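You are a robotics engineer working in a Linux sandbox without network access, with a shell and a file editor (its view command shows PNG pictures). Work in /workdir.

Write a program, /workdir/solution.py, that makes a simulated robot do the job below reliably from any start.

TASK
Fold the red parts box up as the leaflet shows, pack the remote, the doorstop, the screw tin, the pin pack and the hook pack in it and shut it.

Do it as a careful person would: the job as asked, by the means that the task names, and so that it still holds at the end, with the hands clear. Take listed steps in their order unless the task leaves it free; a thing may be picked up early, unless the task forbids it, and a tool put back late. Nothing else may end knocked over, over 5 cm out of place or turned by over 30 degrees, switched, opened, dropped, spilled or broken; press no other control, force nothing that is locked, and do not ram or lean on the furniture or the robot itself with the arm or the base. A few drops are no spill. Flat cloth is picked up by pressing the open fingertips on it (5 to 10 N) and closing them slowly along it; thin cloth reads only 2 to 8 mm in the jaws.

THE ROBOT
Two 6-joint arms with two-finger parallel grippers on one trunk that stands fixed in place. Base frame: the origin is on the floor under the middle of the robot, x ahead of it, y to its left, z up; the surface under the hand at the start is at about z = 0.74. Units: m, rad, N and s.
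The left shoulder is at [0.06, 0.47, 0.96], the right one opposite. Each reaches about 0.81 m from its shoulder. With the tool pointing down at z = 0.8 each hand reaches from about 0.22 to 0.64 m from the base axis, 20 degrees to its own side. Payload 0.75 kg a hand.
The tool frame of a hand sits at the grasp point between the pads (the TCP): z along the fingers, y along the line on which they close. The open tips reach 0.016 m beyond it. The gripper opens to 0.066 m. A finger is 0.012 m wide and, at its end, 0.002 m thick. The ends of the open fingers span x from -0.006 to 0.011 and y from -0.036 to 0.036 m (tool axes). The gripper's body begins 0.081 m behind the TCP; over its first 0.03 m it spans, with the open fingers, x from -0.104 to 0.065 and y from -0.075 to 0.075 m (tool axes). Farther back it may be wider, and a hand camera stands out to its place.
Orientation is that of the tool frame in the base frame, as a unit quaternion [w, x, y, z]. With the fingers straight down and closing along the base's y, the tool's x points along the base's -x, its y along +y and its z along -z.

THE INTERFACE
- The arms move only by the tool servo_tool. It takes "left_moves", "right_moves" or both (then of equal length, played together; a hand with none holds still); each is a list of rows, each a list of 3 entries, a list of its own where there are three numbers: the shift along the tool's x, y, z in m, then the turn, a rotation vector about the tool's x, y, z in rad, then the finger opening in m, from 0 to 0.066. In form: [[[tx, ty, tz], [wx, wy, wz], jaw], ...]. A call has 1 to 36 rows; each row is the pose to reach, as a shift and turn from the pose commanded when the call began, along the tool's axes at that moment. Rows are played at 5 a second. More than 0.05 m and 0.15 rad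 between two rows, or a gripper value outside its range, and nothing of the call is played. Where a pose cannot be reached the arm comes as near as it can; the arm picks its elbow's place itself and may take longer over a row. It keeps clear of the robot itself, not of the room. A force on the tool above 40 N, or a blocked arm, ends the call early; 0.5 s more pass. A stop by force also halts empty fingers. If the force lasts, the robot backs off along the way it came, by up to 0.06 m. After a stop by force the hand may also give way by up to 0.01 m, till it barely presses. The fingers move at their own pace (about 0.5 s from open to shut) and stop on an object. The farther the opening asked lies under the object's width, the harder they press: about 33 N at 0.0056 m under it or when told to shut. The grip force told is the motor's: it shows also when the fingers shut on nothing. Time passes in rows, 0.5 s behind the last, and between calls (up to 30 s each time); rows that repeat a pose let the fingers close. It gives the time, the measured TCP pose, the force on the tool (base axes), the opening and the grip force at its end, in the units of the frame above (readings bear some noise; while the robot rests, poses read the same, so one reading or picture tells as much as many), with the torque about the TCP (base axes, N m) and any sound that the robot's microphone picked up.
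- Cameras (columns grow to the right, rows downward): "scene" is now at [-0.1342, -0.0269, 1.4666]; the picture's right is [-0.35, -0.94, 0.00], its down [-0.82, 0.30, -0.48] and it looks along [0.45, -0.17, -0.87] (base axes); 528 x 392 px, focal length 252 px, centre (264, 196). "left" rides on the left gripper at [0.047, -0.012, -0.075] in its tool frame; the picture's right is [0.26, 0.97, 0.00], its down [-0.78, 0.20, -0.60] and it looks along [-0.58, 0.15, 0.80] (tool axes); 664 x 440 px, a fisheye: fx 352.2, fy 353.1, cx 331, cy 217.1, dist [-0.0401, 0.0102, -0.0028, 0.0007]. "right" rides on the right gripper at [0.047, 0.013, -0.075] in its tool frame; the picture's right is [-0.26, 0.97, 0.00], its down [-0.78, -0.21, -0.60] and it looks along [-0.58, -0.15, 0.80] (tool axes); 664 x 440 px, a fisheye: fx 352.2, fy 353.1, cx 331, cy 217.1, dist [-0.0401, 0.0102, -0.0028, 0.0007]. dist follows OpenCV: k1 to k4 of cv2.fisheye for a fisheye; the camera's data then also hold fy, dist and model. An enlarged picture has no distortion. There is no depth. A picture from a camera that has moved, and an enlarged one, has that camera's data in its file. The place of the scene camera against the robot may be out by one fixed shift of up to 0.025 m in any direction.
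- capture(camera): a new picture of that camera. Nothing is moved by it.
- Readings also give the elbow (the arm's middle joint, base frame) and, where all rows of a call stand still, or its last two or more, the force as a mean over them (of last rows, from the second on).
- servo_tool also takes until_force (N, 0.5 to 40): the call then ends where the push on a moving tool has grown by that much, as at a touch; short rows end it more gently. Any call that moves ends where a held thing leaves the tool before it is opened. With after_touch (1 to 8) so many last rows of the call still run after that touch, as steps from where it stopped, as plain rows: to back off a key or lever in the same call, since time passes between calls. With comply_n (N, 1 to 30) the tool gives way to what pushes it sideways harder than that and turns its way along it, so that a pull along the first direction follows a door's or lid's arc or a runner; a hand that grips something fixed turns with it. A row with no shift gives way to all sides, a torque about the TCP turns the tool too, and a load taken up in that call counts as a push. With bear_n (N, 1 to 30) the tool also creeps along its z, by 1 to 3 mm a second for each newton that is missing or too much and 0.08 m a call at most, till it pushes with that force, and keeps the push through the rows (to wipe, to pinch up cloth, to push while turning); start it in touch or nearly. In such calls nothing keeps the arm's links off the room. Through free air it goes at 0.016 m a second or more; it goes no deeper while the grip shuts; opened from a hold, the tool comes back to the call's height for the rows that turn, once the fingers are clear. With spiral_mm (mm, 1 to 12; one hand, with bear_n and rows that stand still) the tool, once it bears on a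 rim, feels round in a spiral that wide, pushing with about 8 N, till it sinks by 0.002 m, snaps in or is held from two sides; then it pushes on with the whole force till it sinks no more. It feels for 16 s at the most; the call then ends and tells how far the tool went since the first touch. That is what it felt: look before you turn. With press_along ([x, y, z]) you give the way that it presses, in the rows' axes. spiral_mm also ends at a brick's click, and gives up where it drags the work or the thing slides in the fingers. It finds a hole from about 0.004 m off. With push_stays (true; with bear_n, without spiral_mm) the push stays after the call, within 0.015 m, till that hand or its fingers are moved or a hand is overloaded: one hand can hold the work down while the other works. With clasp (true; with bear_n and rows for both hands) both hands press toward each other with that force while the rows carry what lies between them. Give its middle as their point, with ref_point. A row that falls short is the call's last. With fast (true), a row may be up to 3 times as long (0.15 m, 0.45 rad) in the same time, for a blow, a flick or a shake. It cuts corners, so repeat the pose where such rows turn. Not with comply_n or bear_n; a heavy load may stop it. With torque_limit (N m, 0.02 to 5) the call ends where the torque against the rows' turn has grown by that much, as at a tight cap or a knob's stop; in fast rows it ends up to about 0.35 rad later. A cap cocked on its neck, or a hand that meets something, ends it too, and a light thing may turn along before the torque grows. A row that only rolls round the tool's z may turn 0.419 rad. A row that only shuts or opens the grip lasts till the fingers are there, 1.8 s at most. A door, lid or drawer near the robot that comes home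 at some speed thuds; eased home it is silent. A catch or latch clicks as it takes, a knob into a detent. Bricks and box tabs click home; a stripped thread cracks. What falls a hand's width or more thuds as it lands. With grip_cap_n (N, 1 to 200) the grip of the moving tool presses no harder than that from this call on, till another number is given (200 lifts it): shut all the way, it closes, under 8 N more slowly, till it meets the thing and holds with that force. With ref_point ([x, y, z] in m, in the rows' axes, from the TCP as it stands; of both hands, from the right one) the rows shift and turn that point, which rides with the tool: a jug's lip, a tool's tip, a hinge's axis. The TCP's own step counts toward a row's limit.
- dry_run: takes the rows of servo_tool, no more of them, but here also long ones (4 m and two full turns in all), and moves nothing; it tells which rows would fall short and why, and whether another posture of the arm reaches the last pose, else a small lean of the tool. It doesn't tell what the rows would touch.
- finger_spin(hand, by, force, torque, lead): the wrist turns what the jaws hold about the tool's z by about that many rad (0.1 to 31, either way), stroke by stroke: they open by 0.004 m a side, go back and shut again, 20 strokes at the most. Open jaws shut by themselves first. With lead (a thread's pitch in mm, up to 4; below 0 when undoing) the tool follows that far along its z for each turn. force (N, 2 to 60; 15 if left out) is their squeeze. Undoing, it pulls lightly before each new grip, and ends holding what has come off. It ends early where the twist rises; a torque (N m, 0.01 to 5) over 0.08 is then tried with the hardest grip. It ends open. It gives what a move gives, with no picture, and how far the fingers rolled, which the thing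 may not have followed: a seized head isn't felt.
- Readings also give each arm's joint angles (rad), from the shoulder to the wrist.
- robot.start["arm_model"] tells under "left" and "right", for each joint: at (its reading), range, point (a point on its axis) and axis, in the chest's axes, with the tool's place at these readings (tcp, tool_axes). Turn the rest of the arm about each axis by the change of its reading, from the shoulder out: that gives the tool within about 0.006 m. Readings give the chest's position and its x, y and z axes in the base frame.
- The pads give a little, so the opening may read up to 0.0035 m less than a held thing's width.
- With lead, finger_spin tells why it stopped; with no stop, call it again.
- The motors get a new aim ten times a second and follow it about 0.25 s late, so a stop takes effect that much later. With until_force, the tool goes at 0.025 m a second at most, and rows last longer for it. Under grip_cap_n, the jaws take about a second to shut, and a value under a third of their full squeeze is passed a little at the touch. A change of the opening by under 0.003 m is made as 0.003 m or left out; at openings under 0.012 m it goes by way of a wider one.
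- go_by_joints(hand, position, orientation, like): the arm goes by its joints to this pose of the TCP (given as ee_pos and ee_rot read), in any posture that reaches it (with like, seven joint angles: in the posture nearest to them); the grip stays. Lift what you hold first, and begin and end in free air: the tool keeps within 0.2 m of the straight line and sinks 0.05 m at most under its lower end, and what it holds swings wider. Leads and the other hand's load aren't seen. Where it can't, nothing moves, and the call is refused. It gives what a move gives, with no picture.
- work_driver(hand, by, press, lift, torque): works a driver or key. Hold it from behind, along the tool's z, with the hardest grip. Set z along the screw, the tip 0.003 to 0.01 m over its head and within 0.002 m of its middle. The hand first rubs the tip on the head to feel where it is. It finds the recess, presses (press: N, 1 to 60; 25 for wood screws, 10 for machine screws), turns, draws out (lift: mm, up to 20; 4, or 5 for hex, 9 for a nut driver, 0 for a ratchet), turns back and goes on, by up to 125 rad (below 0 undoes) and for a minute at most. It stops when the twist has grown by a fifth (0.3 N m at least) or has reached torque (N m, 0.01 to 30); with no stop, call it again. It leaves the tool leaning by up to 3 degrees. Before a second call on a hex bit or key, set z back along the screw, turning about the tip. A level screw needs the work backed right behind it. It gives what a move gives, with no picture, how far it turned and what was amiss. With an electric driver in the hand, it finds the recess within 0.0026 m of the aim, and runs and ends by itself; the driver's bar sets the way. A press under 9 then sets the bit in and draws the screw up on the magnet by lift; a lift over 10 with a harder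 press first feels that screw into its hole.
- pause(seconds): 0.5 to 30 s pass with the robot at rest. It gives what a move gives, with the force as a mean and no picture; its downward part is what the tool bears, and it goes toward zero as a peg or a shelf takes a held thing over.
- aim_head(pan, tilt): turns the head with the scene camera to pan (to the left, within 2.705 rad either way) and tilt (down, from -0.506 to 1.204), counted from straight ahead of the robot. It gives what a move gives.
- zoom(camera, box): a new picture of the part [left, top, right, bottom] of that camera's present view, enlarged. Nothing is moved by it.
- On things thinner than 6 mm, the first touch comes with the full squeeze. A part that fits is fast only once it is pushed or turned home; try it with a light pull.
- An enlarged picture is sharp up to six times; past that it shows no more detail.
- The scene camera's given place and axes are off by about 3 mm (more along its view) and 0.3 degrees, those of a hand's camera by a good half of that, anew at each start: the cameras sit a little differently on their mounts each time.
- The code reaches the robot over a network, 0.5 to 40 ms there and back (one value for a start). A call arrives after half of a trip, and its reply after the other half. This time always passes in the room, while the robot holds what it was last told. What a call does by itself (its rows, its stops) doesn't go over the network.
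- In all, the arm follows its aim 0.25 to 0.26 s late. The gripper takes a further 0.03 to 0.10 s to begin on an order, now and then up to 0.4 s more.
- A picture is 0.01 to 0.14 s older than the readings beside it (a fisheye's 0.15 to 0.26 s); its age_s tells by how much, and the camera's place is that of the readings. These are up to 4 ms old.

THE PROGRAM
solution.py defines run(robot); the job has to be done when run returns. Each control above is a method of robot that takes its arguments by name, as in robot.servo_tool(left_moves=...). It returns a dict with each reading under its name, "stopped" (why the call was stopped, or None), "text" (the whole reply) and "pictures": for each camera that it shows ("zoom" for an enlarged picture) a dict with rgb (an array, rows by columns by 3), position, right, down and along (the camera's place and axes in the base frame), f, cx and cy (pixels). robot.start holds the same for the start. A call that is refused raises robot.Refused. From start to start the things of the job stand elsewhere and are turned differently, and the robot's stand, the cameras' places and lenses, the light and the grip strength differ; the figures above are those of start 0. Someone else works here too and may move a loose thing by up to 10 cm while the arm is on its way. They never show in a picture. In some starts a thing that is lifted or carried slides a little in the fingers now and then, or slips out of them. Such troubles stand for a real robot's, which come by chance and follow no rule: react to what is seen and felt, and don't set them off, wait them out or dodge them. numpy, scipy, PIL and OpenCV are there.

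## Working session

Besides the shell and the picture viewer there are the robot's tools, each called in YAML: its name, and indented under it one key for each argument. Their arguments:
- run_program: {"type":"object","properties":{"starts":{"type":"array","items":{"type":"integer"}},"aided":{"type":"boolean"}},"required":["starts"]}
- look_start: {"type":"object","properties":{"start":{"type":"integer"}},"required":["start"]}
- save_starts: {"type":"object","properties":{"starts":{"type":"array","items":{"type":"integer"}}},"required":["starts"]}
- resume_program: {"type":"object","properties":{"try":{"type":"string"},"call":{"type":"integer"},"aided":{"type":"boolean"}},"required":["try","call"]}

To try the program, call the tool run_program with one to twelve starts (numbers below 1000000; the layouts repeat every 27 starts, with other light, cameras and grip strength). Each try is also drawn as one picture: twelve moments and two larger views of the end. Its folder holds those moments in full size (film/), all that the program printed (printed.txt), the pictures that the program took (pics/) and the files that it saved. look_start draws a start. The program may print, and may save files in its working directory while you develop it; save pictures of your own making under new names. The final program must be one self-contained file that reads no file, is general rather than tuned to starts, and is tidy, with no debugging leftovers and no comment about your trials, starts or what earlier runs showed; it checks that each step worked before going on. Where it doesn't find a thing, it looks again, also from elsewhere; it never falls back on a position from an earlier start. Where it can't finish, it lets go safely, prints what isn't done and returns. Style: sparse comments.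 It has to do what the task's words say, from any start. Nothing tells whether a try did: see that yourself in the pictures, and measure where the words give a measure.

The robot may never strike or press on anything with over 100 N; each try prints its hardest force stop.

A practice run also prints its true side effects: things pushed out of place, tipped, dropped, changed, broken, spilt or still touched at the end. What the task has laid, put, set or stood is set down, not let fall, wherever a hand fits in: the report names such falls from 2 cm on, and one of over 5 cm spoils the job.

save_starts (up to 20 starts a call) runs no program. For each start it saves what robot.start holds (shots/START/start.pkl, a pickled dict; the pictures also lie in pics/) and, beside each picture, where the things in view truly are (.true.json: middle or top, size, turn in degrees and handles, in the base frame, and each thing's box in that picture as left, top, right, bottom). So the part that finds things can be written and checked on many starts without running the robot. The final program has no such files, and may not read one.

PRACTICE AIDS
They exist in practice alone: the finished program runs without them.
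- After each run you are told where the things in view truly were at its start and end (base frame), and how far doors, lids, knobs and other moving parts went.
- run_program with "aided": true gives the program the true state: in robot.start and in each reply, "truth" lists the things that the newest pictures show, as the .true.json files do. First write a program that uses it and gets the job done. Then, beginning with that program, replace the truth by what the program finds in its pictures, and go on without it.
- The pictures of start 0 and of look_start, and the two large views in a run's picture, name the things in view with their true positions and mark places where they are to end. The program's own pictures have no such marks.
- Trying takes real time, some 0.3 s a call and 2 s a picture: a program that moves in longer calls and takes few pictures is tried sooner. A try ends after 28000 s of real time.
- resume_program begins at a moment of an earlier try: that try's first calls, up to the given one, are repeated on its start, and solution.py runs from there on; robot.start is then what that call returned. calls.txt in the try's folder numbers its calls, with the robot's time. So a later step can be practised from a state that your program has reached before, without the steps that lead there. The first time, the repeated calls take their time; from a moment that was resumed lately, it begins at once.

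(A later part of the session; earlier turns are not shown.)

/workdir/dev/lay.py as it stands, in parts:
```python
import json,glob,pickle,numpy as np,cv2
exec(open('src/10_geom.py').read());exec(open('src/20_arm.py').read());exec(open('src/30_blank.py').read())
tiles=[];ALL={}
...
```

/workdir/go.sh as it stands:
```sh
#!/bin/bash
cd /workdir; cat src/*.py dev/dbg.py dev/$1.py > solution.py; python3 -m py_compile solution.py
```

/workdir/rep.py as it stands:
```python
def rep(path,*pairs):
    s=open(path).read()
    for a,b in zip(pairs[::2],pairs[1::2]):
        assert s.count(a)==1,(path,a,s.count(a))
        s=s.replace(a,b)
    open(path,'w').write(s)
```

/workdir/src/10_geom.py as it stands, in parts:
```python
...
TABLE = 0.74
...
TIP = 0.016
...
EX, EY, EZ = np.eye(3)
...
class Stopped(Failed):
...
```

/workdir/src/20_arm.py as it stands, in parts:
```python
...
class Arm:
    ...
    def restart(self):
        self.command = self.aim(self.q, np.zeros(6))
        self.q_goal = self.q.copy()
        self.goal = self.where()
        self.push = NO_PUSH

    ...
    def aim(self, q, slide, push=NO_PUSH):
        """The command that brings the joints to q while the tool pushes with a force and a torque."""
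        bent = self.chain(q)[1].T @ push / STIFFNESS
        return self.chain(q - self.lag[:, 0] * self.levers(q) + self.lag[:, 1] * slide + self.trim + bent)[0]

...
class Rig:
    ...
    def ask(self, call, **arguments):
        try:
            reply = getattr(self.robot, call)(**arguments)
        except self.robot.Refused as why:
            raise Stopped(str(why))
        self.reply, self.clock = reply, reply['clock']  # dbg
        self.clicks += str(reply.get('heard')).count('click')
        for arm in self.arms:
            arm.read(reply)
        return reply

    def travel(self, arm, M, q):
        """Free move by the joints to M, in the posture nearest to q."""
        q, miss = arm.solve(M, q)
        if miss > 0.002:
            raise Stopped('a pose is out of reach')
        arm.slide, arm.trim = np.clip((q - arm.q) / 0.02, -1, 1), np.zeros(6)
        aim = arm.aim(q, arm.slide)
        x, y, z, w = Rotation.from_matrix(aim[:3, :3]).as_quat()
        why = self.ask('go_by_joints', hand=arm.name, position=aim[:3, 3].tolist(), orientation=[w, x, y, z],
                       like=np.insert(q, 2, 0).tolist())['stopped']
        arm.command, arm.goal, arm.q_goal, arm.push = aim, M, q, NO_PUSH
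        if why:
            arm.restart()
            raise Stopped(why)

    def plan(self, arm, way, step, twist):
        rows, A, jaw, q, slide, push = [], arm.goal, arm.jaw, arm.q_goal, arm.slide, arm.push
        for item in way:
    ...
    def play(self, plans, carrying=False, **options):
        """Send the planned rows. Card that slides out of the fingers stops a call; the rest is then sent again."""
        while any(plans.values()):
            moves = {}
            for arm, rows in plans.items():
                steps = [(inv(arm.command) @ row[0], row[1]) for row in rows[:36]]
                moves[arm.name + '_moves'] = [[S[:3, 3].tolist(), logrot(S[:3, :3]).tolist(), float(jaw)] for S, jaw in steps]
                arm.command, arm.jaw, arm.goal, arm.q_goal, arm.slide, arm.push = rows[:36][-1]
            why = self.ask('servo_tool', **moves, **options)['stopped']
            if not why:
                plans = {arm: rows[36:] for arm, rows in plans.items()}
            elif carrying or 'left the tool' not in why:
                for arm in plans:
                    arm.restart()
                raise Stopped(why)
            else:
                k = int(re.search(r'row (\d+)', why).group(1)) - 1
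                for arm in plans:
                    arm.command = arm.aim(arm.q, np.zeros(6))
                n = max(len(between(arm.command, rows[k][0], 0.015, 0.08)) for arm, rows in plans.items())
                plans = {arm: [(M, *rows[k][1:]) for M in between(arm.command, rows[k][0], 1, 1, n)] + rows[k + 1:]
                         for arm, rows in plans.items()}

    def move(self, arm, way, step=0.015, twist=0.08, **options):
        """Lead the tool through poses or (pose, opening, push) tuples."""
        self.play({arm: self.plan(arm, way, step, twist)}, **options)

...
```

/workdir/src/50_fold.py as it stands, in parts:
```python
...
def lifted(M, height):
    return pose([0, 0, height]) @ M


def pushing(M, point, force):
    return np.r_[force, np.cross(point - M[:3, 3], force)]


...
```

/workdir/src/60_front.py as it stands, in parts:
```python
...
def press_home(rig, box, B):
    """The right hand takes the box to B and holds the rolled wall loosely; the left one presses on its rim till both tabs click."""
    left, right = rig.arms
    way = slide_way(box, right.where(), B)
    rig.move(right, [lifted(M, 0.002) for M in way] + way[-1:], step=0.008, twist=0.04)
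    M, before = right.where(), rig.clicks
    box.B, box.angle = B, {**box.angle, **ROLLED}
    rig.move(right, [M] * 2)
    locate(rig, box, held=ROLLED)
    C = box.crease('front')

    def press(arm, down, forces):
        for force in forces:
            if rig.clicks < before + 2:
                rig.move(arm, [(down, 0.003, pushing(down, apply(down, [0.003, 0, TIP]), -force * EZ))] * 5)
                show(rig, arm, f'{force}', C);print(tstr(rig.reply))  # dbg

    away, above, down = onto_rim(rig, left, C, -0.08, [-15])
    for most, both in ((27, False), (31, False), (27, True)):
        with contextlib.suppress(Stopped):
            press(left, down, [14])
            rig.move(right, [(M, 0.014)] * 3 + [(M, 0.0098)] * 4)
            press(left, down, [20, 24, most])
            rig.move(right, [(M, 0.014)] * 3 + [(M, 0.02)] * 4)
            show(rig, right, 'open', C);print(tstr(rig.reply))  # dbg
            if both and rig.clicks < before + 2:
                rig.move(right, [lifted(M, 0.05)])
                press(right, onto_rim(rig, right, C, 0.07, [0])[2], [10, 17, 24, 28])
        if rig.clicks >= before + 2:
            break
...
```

resume_program:
  try: "070_start0"
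  call: 433
  aided: true

```text
start 0: the program ran to its end; ended at 896 s after 65 calls; force stops 3, the hardest at 44 N; side effects: none; picture: runs/075_start0/film.png
truly, at the start (base frame, m): red parts box middle [0.371, -0.194, 0.741], turned 179.0 degrees; remote middle [0.322, 0.057, 0.749], turned 100.0 degrees; red parts box inside top [0.371, -0.196, 0.743], turned 179.0 degrees; doorstop middle [0.388, 0.147, 0.751], turned 12.0 degrees; screw tin middle [0.625, 0.1, 0.75], turned -81.0 degrees; pin pack middle [0.607, -0.073, 0.75], turned 15.0 degrees; hook pack middle [0.515, 0.073, 0.75], turned 151.0 degrees; top hub middle [0.33, 0.24, 0.756], turned 90.0 degrees; new brake middle [0.44, 0.24, 0.756], turned 90.0 degrees; red parts box inner wall middle [0.372, -0.017, 0.741], turned to -0.0 degrees (shut 90.0, open 0.0); narrow film roll middle [0.54, 0.24, 0.79], turned 90.0 degrees; red parts box wall top middle [0.372, -0.046, 0.741], turned to -0.0 degrees (shut 90.0, open 0.0); tension knob middle [0.33, 0.33, 0.752], turned 90.0 degrees; red parts box right side middle [0.242, -0.193, 0.741], turned to 0.0 degrees (shut 90.0, open 0.0); red parts box front wall middle [0.372, -0.076, 0.741], turned to -0.0 degrees (shut 90.0, open 0.0); red parts box right front ear middle [0.244, -0.076, 0.741], turned to -0.0 degrees (shut 90.0, open 0.0)
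truly, at the end (base frame, m): red parts box middle [0.407, -0.155, 0.742], turned 178.0 degrees; remote middle [0.322, 0.057, 0.749], turned 100.0 degrees; red parts box inside top [0.407, -0.157, 0.743], turned 178.0 degrees; doorstop middle [0.388, 0.147, 0.751], turned 12.0 degrees; screw tin middle [0.625, 0.1, 0.75], turned -81.0 degrees; pin pack middle [0.607, -0.073, 0.75], turned 15.0 degrees; hook pack middle [0.515, 0.073, 0.75], turned 151.0 degrees; red parts box wall top middle [0.41, -0.067, 0.795], turned to 79.7 degrees (shut 90.0, open 0.0); red parts box inner wall middle [0.41, -0.07, 0.77], turned to 99.4 degrees (shut 90.0, open 0.0); red parts box front wall middle [0.411, -0.063, 0.768], turned to 89.6 degrees (shut 90.0, open 0.0); red parts box left side middle [0.509, -0.159, 0.768], turned to 88.8 degrees (shut 90.0, open 0.0); red parts box right front ear middle [0.338, -0.064, 0.769], turned to 89.6 degrees (shut 90.0, open 0.0); red parts box left back ear middle [0.477, -0.247, 0.769], turned to 88.1 degrees (shut 90.0, open 0.0); red parts box right side middle [0.305, -0.152, 0.768], turned to 88.8 degrees (shut 90.0, open 0.0); red parts box right back ear middle [0.332, -0.241, 0.769], turned to 89.3 degrees (shut 90.0, open 0.0); red parts box back wall middle [0.403, -0.273, 0.742], turned to -0.0 degrees (shut 90.0, open 0.0)
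truly, parts that move: red parts box inner wall turns from 90 (shut) to 0 (open) degrees: -0 at the start, -0 to 124.7 on the way, 99.4 at the end; red parts box wall top turns from 90 (shut) to 0 (open) degrees: -0 at the start, -0 to 81 on the way, 79.7 at the end; red parts box right side turns from 90 (shut) to 0 (open) degrees: 0 at the start, 0 to 88.8 on the way, 88.8 at the end; red parts box front wall turns from 90 (shut) to 0 (open) degrees: -0 at the start, -0 to 90.9 on the way, 89.6 at the end; red parts box right front ear turns from 90 (shut) to 0 (open) degrees: -0 at the start, -0 to 93.9 on the way, 89.6 at the end; red parts box lid flap turns from 90 (shut) to 0 (open) degrees: 0 at the start, 0 to 0 on the way, 0 at the end; red parts box right lid wing turns from 90 (shut) to 0 (open) degrees: 0.1 at the start, 0.1 to 0.1 on the way, 0.1 at the end; red parts box lid turns from 90 (shut) to 0 (open) degrees: 0 at the start, 0 to 0 on the way, 0 at the end
.3 4.2] rot [ 0.4 -0.3  0.2] F [-1.3 -1.6 -0.1] w 0.0197 0.1
[0.411, -0.159, 0.742] -1/0 front=90 inner=104 top=56
14       t=862 l tip [-77.6  -3.1  62.5] off [ 2.4 -0.1  4.6] rot [-0.1 -0.4  0.3] F [ 1.  -3.1  1.9] w 0.0037 0.1
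[0.411, -0.158, 0.742] -1/0 front=89 inner=103 top=50
STOP 479 servo_tool stopped in row 5 (right hand): the held thing left the tool; the commanded pose is now the measured one
STOP 480 servo_tool stopped in row 3 (right hand): the held thing left the tool; the commanded pose is now the measured one
STOP 481 servo_tool stopped in row 1 (right hand): the held thing left the tool; the commanded pose is now the measured one
20       t=870 l tip [-78.7  -0.5  59.8] off [1.3 2.5 1.9] rot [ 0.6 -0.   0.4] F [ 1.  -1.8  2.7] w 0.0034 0.0
[0.411, -0.159, 0.741] -1/0 front=90 inner=121 top=50
24       t=871 l tip [-78.6  -0.7  59.1] off [1.4 2.3 1.2] rot [ 0.5 -0.1  0.3] F [ 0.5 -0.3  8.6] w 0.0031 0.0
[0.411, -0.159, 0.742] -1/0 front=90 inner=121 top=51
31       t=873 l tip [-78.9  -0.6  58.9] off [1.1 2.4 1. ] rot [ 0.6 -0.   0.3] F [-3.   6.9 12.6] w 0.0027 0.1
[0.41, -0.159, 0.742] -1/0 front=90 inner=120 top=52
open     t=875 r tip [51.6 -1.9 39.9] off [2.  1.7 4.7] rot [ 0.3 -0.4 -0. ] F [-1.2 -1.5  1.1] w 0.0201 0.4
[0.41, -0.159, 0.742] -1/0 front=89 inner=101 top=55
14       t=877 l tip [-78.3  -1.   61.9] off [1.7 2.  4.1] rot [ 0.3 -0.   0.4] F [-5.3 10.4 -2.1] w 0.0037 0.1
[0.411, -0.158, 0.742] -1/0 front=89 inner=101 top=51
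20       t=881 l tip [-78.5  -0.2  59.4] off [1.5 2.8 1.5] rot [0.4 0.  0.4] F [ 0.8 -4.7  2.4] w 0.0034 0.0
[0.41, -0.159, 0.742] -1/0 front=90 inner=120 top=51
24       t=882 l tip [-78.9   0.4  59.3] off [1.1 3.4 1.4] rot [0.6 0.1 0.5] F [-5.1 14.1  5.4] w 0.0034 0.0
[0.41, -0.159, 0.742] -1/0 front=90 inner=121 top=51
STOP 491 servo_tool stopped in row 5 (right hand): the held thing left the tool; the commanded pose is now the measured one
27       t=886 l tip [-79.5  -1.1  56.2] off [ 0.5  1.9 -1.7] rot [ 0.2 -0.1  0.2] F [  5.3 -15.8  29.4] w 0.002 0.2
[0.41, -0.159, 0.742] -2/0 front=90 inner=105 top=74
NOTE 493 heard: click, click ['heard', 'stops so far']
open     t=888 r tip [51.4 -2.2 39.9] off [1.7 1.4 4.7] rot [ 0.2 -0.3 -0.2] F [-5.8 -6.2 -0.3] w 0.0201 0.1 heard: click, click
[0.409, -0.159, 0.742] -2/0 front=90 inner=99 top=81
2
   locate 0.97 [ 0.397 -0.149] -1.6 front=88 top=80 inner=100 near=86 nfe=91 nbe=90 far=87 ffe=90 fbe=88 | T [0.407, -0.155, 0.742] -2/0 front=90 inner=99 top=80
```

```bash
cd /workdir; sed -E 's/ (far|fbe|ffe|nbe|nfe|near)=[0-9]+//g' runs/075_start0/printed.txt | cut -c1-220 | head -42;  sed -E 's/ (far|fbe|ffe|nbe|nfe|near)=[0-9]+//g' runs/075_start0/trace.txt | cut -c1-180 | awk '$1>=447 && $1<=483'
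```

```text
   locate 0.96 [ 0.408 -0.143] -0.3 front=52 top=36 inner=77 | T [0.418, -0.149, 0.742] -1/0 
STEP the box is not in place 0 t=779
   locate 0.96 [ 0.408 -0.143] -0.4  | T [0.418, -0.149, 0.742] -1/0 front=53 inner=82 top=34
   locate 0.96 [ 0.384 -0.253] 0.4 front=51 top=32 inner=78 | T [0.393, -0.259, 0.742] 0/0 
{'floor': 0.0, 'front': np.float64(51.02536344176474), 'top': np.float64(31.79941215893256), 'inner': np.float64(78.05057399628541), 'back': 0.0, 'lid': 0.0, 'flap': 0.0, 'near': np.float64(79.9431691429179), 'near wing'
flip 1 0
   locate 0.97 [ 0.384 -0.253] 0.4  | T [0.393, -0.259, 0.742] 0/0 front=52 inner=80 top=33
touch                  anchor [ -1.3 -32.5   1.9] rot [-0.   0.2  0.3] Fz 25.0 w 0.066 0.0 | [0.393, -0.259, 0.741] 0/0 front=52 inner=80 top=33
want 87/36/0.0548      anchor [ -0.9 -33.1   2.3] rot [-0.2 -0.3  0.3] Fz 22.7 w 0.0544 0.0 | [0.393, -0.259, 0.741] 0/0 front=91 inner=74 top=32
   locate 0.89 [ 0.4   -0.154] -1.3 | T [0.409, -0.16, 0.745] -1/1 front=90 inner=121 top=59
14       t=850 l tip [-81.4  -1.8  58.7] off [-1.4  1.2  0.8] rot [0.3 0.  0.1] F [-0.2 -2.4 21.4] w 0.0031 0.0
[0.41, -0.16, 0.746] -2/2 front=90 inner=120 top=59
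STOP 472 servo_tool stopped in row 4 (right hand): the held thing left the tool; the commanded pose is now the measured one
20       t=855 l tip [-79.   -0.4  59.3] off [1.  2.6 1.4] rot [ 0.4 -0.1  0.2] F [-5.9 14.   4.8] w 0.0031 0.0
[0.411, -0.159, 0.742] -1/0 front=90 inner=120 top=53
24       t=857 l tip [-79.   -0.9  59. ] off [1.  2.1 1.1] rot [ 0.4 -0.1  0.2] F [-5.2 13.9 10.5] w 0.0031 0.1
[0.411, -0.159, 0.742] -1/0 front=90 inner=120 top=53
27       t=858 l tip [-79.   -1.   58.9] off [1. 2. 1.] rot [ 0.3 -0.1  0.2] F [ 0.9 -3.5 13.3] w 0.0031 0.0
[0.411, -0.159, 0.742] -1/0 front=90 inner=120 top=54
open     t=860 r tip [50.8 -1.3 39.3] off [1.2 2.3 4.2] rot [ 0.4 -0.3  0.2] F [-1.3 -1.6 -0.1] w 0.0197 0.1
[0.411, -0.159, 0.742] -1/0 front=90 inner=104 top=56
14       t=862 l tip [-77.6  -3.1  62.5] off [ 2.4 -0.1  4.6] rot [-0.1 -0.4  0.3] F [ 1.  -3.1  1.9] w 0.0037 0.1
[0.411, -0.158, 0.742] -1/0 front=89 inner=103 top=50
STOP 479 servo_tool stopped in row 5 (right hand): the held thing left the tool; the commanded pose is now the measured one
STOP 480 servo_tool stopped in row 3 (right hand): the held thing left the tool; the commanded pose is now the measured one
STOP 481 servo_tool stopped in row 1 (right hand): the held thing left the tool; the commanded pose is now the measured one
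20       t=870 l tip [-78.7  -0.5  59.8] off [1.3 2.5 1.9] rot [ 0.6 -0.   0.4] F [ 1.  -1.8  2.7] w 0.0034 0.0
[0.411, -0.159, 0.741] -1/0 front=90 inner=121 top=50
24       t=871 l tip [-78.6  -0.7  59.1] off [1.4 2.3 1.2] rot [ 0.5 -0.1  0.3] F [ 0.5 -0.3  8.6] w 0.0031 0.0
[0.411, -0.159, 0.742] -1/0 front=90 inner=121 top=51
31       t=873 l tip [-78.9  -0.6  58.9] off [1.1 2.4 1. ] rot [ 0.6 -0.   0.3] F [-3.   6.9 12.6] w 0.0027 0.1
[0.41, -0.159, 0.742] -1/0 front=90 inner=120 top=52
open     t=875 r tip [51.6 -1.9 39.9] off [2.  1.7 4.7] rot [ 0.3 -0.4 -0. ] F [-1.2 -1.5  1.1] w 0.0201 0.4
[0.41, -0.159, 0.742] -1/0 front=89 inner=101 top=55
14       t=877 l tip [-78.3  -1.   61.9] off [1.7 2.  4.1] rot [ 0.3 -0.   0.4] F [-5.3 10.4 -2.1] w 0.0037 0.1
[0.411, -0.158, 0.742] -1/0 front=89 inner=101 top=51
20       t=881 l tip [-78.5  -0.2  59.4] off [1.5 2.8 1.5] rot [0.4 0.  0.4] F [ 0.8 -4.7  2.4] w 0.0034 0.0
[0.41, -0.159, 0.742] -1/0 front=90 inner=120 top=51
24       t=882 l tip [-78.9   0.4  59.3] off [1.1 3.4 1.4] rot [0.6 0.1 0.5] F [-5.1 14.1  5.4] w 0.0034 0.0
[0.41, -0.159, 0.742] -1/0 front=90 inner=121 top=51
STOP 491 servo_tool stopped in row 5 (right hand): the held thing left the tool; the commanded pose is now the measured one
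27       t=886 l tip [-79.5  -1.1  56.2] off [ 0.5  1.9 -1.7] rot [ 0.2 -0.1  0.2] F [  5.3 -15.8  29.4] w 0.002 0.2
448 t=801 go_by l n=0 p=[277. -85. 918.] z=[ 0.27 -0.68 -0.68] w=0.0037 0.0 F=[-4.3, 9.3, 1.0] | [0.393, -0.259, 0.742] 0/0 front=52 inner=80 top=33
449 t=803 go_by r n=0 p=[ 442. -150.  880.] z=[ 0.06  0.   -1.  ] w=0.0303 0.0 F=[-8.8, -8.2, 0.6] | [0.393, -0.259, 0.742] 0/0 front=52 inner=80 top=33
451 t=805 servo r n=6 p=[ 443. -151.  767.] z=[ 0.05 -0.02 -1.  ] w=0.066 0.0 F=[-0.1, 0.3, 3.9] | [0.393, -0.259, 0.742] 0/0 front=52 inner=80 top=33
452 t=806 servo r n=1 p=[ 443. -151.  764.] z=[ 0.05 -0.02 -1.  ] w=0.066 0.1 F=[-3.6, -2.6, 2.6] | [0.393, -0.259, 0.742] 0/0 front=52 inner=80 top=33
453 t=807 servo r n=1 p=[ 444. -150.  764.] z=[ 0.05 -0.01 -1.  ] w=0.066 0.1 F=[3.2, 3.0, -1.3] | [0.393, -0.259, 0.742] 0/0 front=52 inner=80 top=33
454 t=807 servo r n=1 p=[ 441. -151.  764.] z=[ 0.04 -0.02 -1.  ] w=0.066 0.1 F=[-2.3, -0.5, -3.9] | [0.393, -0.259, 0.742] 0/0 front=52 inner=80 top=33
455 t=809 servo r n=5 p=[ 441. -158.  757.] z=[ 0.04 -0.02 -1.  ] w=0.066 0.0 F=[-1.8, 1.3, 25.0] | [0.393, -0.259, 0.741] 0/0 front=52 inner=80 top=33
456 t=812 servo r n=10 p=[ 438. -185.  768.] z=[ 0.03  0.56 -0.83] w=0.0544 0.0 F=[1.4, 2.5, 22.7] | [0.393, -0.259, 0.741] 0/0 front=91 inner=74 top=32
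457 t=814 servo l n=9 p=[ 310. -165.  825.] z=[ 0.27 -0.68 -0.68] w=0.0398 0.1 F=[-5.3, 10.2, 3.5] | [0.393, -0.259, 0.741] 0/0 front=91 inner=74 top=32
458 t=815 servo l n=1 p=[ 309. -165.  824.] z=[ 0.27 -0.68 -0.68] w=0.0398 0.0 F=[-4.3, 9.1, 4.6] | [0.393, -0.259, 0.741] 0/0 front=91 inner=74 top=32
459 t=816 servo l n=1 p=[ 311. -165.  823.] z=[ 0.26 -0.68 -0.68] w=0.0398 0.1 F=[-6.6, 13.6, 3.6] | [0.393, -0.259, 0.741] 0/0 front=91 inner=74 top=32
460 t=818 servo l n=7 p=[ 314. -168.  800.] z=[ 0.27 -0.69 -0.67] w=0.0401 0.7 F=[-4.5, 10.9, 6.7] | [0.393, -0.259, 0.741] 0/0 front=91 inner=80 top=33
461 t=822 servo r n=18 p=[ 444. -187.  830.] z=[ 0.05 -0.   -1.  ] w=0.066 0.1 F=[0.5, 1.0, -5.3] | [0.393, -0.259, 0.741] 0/0 front=88 inner=85 top=34
462 t=823 servo r n=5 p=[ 444. -164.  810.] z=[ 0.05  0.   -1.  ] w=0.066 0.0 F=[1.4, 1.5, 4.6] | [0.393, -0.259, 0.741] 0/0 front=88 inner=85 top=34
463 t=825 servo r n=7 p=[ 443. -178.  799.] z=[ 0.05  0.   -1.  ] w=0.0354 0.2 F=[-1.0, 0.8, 7.5] | [0.391, -0.261, 0.741] -1/0 front=88 inner=90 top=34
464 t=829 servo l n=15 p=[284.  18. 944.] z=[ 0.29 -0.68 -0.68] w=0.0496 0.1 F=[6.2, -11.0, -2.7] | [0.389, -0.259, 0.741] -3/0 front=88 inner=91 top=35
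465 t=835 servo r n=28 p=[ 452. -161.  788.] z=[ 0.07  0.02 -1.  ] w=0.0082 27.9 F=[-8.5, -7.7, 18.8] | [0.4, -0.255, 0.742] -1/0 front=90 inner=121 top=59
466 t=839 servo r n=17 p=[459. -67. 791.] z=[ 0.08  0.02 -1.  ] w=0.0078 27.6 F=[-11.3, -13.0, 2.2] | [0.409, -0.161, 0.743] -1/1 front=90 inner=121 top=59
467 t=840 servo r n=2 p=[459. -66. 793.] z=[ 0.08  0.03 -1.  ] w=0.0078 28.1 F=[9.6, 9.7, -3.7] | [0.409, -0.16, 0.745] -1/1 front=90 inner=121 top=59
469 t=845 go_by l n=0 p=[320.  25. 895.] z=[ 0.23 -0.11 -0.97] w=0.0496 0.1 F=[-3.9, 6.8, -0.7] | [0.409, -0.16, 0.745] -1/1 front=90 inner=120 top=59
470 t=848 servo l n=12 p=[318. -74. 822.] z=[ 0.22 -0.11 -0.97] w=0.0037 0.0 F=[-1.9, 1.3, 3.7] | [0.409, -0.159, 0.746] -1/1 front=90 inner=120 top=59
471 t=850 servo l n=6 p=[317. -74. 816.] z=[ 0.22 -0.1  -0.97] w=0.0031 0.0 F=[-0.2, -2.4, 21.4] | [0.41, -0.16, 0.746] -2/2 front=90 inner=120 top=59
472 t=852 servo r n=7 p=[460. -65. 795.] z=[ 0.09  0.03 -1.  ] w=0.0129 0.4 F=[1.0, 0.4, 0.2] | [0.411, -0.159, 0.742] -1/0 front=90 inner=114 top=58
473 t=854 servo r n=4 p=[460. -65. 796.] z=[ 0.08  0.03 -1.  ] w=0.0105 3.6 F=[-8.4, -8.8, -0.4] | [0.411, -0.16, 0.742] -1/0 front=90 inner=120 top=53
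474 t=855 servo l n=5 p=[320. -72. 817.] z=[ 0.22 -0.1  -0.97] w=0.0031 0.0 F=[-5.9, 14.0, 4.8] | [0.411, -0.159, 0.742] -1/0 front=90 inner=120 top=53
475 t=857 servo l n=5 p=[320. -73. 817.] z=[ 0.22 -0.1  -0.97] w=0.0031 0.1 F=[-5.2, 13.9, 10.5] | [0.411, -0.159, 0.742] -1/0 front=90 inner=120 top=53
476 t=858 servo l n=5 p=[320. -73. 816.] z=[ 0.22 -0.1  -0.97] w=0.0031 0.0 F=[0.9, -3.5, 13.3] | [0.411, -0.159, 0.742] -1/0 front=90 inner=120 top=54
477 t=860 servo r n=7 p=[460. -65. 795.] z=[ 0.09  0.03 -1.  ] w=0.0197 0.1 F=[-1.3, -1.6, -0.1] | [0.411, -0.159, 0.742] -1/0 front=90 inner=104 top=56
478 t=862 servo l n=6 p=[321. -75. 820.] z=[ 0.23 -0.11 -0.97] w=0.0037 0.1 F=[1.0, -3.1, 1.9] | [0.411, -0.158, 0.742] -1/0 front=89 inner=103 top=50
479 t=864 servo r n=7 p=[461. -64. 797.] z=[ 0.09  0.03 -1.  ] w=0.0099 10.0 F=[6.8, 8.4, 1.8] | [0.411, -0.158, 0.742] -1/0 front=90 inner=122 top=50
480 t=866 servo r n=3 p=[460. -65. 796.] z=[ 0.09  0.03 -1.  ] w=0.0092 21.5 F=[1.3, 0.9, 0.0] | [0.41, -0.159, 0.742] -1/0 front=90 inner=123 top=51
481 t=867 servo r n=1 p=[461. -65. 796.] z=[ 0.09  0.03 -1.  ] w=0.0109 6.4 F=[1.6, 2.2, -0.5] | [0.411, -0.159, 0.741] -1/0 front=90 inner=121 top=50
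482 t=868 servo r n=1 p=[461. -65. 796.] z=[ 0.09  0.03 -1.  ] w=0.0105 6.1 F=[4.8, 5.4, 1.3] | [0.411, -0.159, 0.741] -1/0 front=90 inner=121 top=50
483 t=870 servo l n=5 p=[320. -72. 817.] z=[ 0.22 -0.1  -0.97] w=0.0034 0.0 F=[1.0, -1.8, 2.7] | [0.411, -0.159, 0.741] -1/0 front=90 inner=121 top=50
```

```bash
cd /workdir; python3 - <<'EOF'
from rep import rep
rep('src/20_arm.py','''                for arm in plans:
                    arm.restart()
                raise Stopped(why)
            else:
                k = int(re.search(r'row (\\d+)', why).group(1)) - 1
                for arm in plans:
                    arm.command = arm.aim(arm.q, np.zeros(6))
''','''                for arm in self.arms:
                    arm.restart()
                raise Stopped(why)
            else:
                for arm in self.arms:
                    arm.command = arm.aim(arm.q, np.zeros(6))
                    if arm not in plans and arm.push.any():
                        self.move(arm, [(arm.goal, arm.jaw, arm.push)] * 2)
                k = int(re.search(r'row (\\d+)', why).group(1)) - 1
''','''        if why:
            arm.restart()
            raise Stopped(why)

    def plan''','''        if why:
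            self.give_up(why)

    def give_up(self, why):
        for arm in self.arms:
            arm.restart()
        raise Stopped(why)

    def plan''','''                for arm in self.arms:
                    arm.restart()
                raise Stopped(why)
            else:''','''                self.give_up(why)
            else:''')
rep('src/60_front.py','''    rig.move(right, [M] * 2)
''','''    rig.move(right, [(M, 0, pushing(M, M[:3, 3], -8 * EZ))] * 2)
    M = lifted(M, TABLE + 0.025 + TIP - M[2, 3])
''','''            rig.move(right, [(M, 0.014)] * 3 + [(M, 0.0098)] * 4)''','''            rig.move(right, [(right.goal, 0.014)] * 3 + [M] * 2 + [(M, 0.0098)] * 4)''')
EOF
sed -n '/def play/,/def move(/p' src/20_arm.py; ./go.sh full
```

```text
    def play(self, plans, carrying=False, **options):
        """Send the planned rows. Card that slides out of the fingers stops a call; the rest is then sent again."""
        while any(plans.values()):
            moves = {}
            for arm, rows in plans.items():
                steps = [(inv(arm.command) @ row[0], row[1]) for row in rows[:36]]
                moves[arm.name + '_moves'] = [[S[:3, 3].tolist(), logrot(S[:3, :3]).tolist(), float(jaw)] for S, jaw in steps]
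                arm.command, arm.jaw, arm.goal, arm.q_goal, arm.slide, arm.push = rows[:36][-1]
            why = self.ask('servo_tool', **moves, **options)['stopped']
            if not why:
                plans = {arm: rows[36:] for arm, rows in plans.items()}
            elif carrying or 'left the tool' not in why:
                self.give_up(why)
            else:
                for arm in self.arms:
                    arm.command = arm.aim(arm.q, np.zeros(6))
                    if arm not in plans and arm.push.any():
                        self.move(arm, [(arm.goal, arm.jaw, arm.push)] * 2)
                k = int(re.search(r'row (\d+)', why).group(1)) - 1
                n = max(len(between(arm.command, rows[k][0], 0.015, 0.08)) for arm, rows in plans.items())
                plans = {arm: [(M, *rows[k][1:]) for M in between(arm.command, rows[k][0], 1, 1, n)] + rows[k + 1:]
                         for arm, rows in plans.items()}

    def move(self, arm, way, step=0.015, twist=0.08, **options):
```

```bash
cd /workdir; python3 - <<'EOF'
from rep import rep
rep('src/20_arm.py','''                arm.command, arm.jaw, arm.goal, arm.q_goal, arm.slide, arm.push = rows[:36][-1]
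            why = self.ask('servo_tool', **moves, **options)['stopped']
''','''            why = self.ask('servo_tool', **moves, **options)['stopped']
            for arm, rows in plans.items():
                arm.command, arm.jaw, arm.goal, arm.q_goal, arm.slide, arm.push = rows[:36][-1]
''')
EOF
./go.sh full
```

```text
(no output)
```

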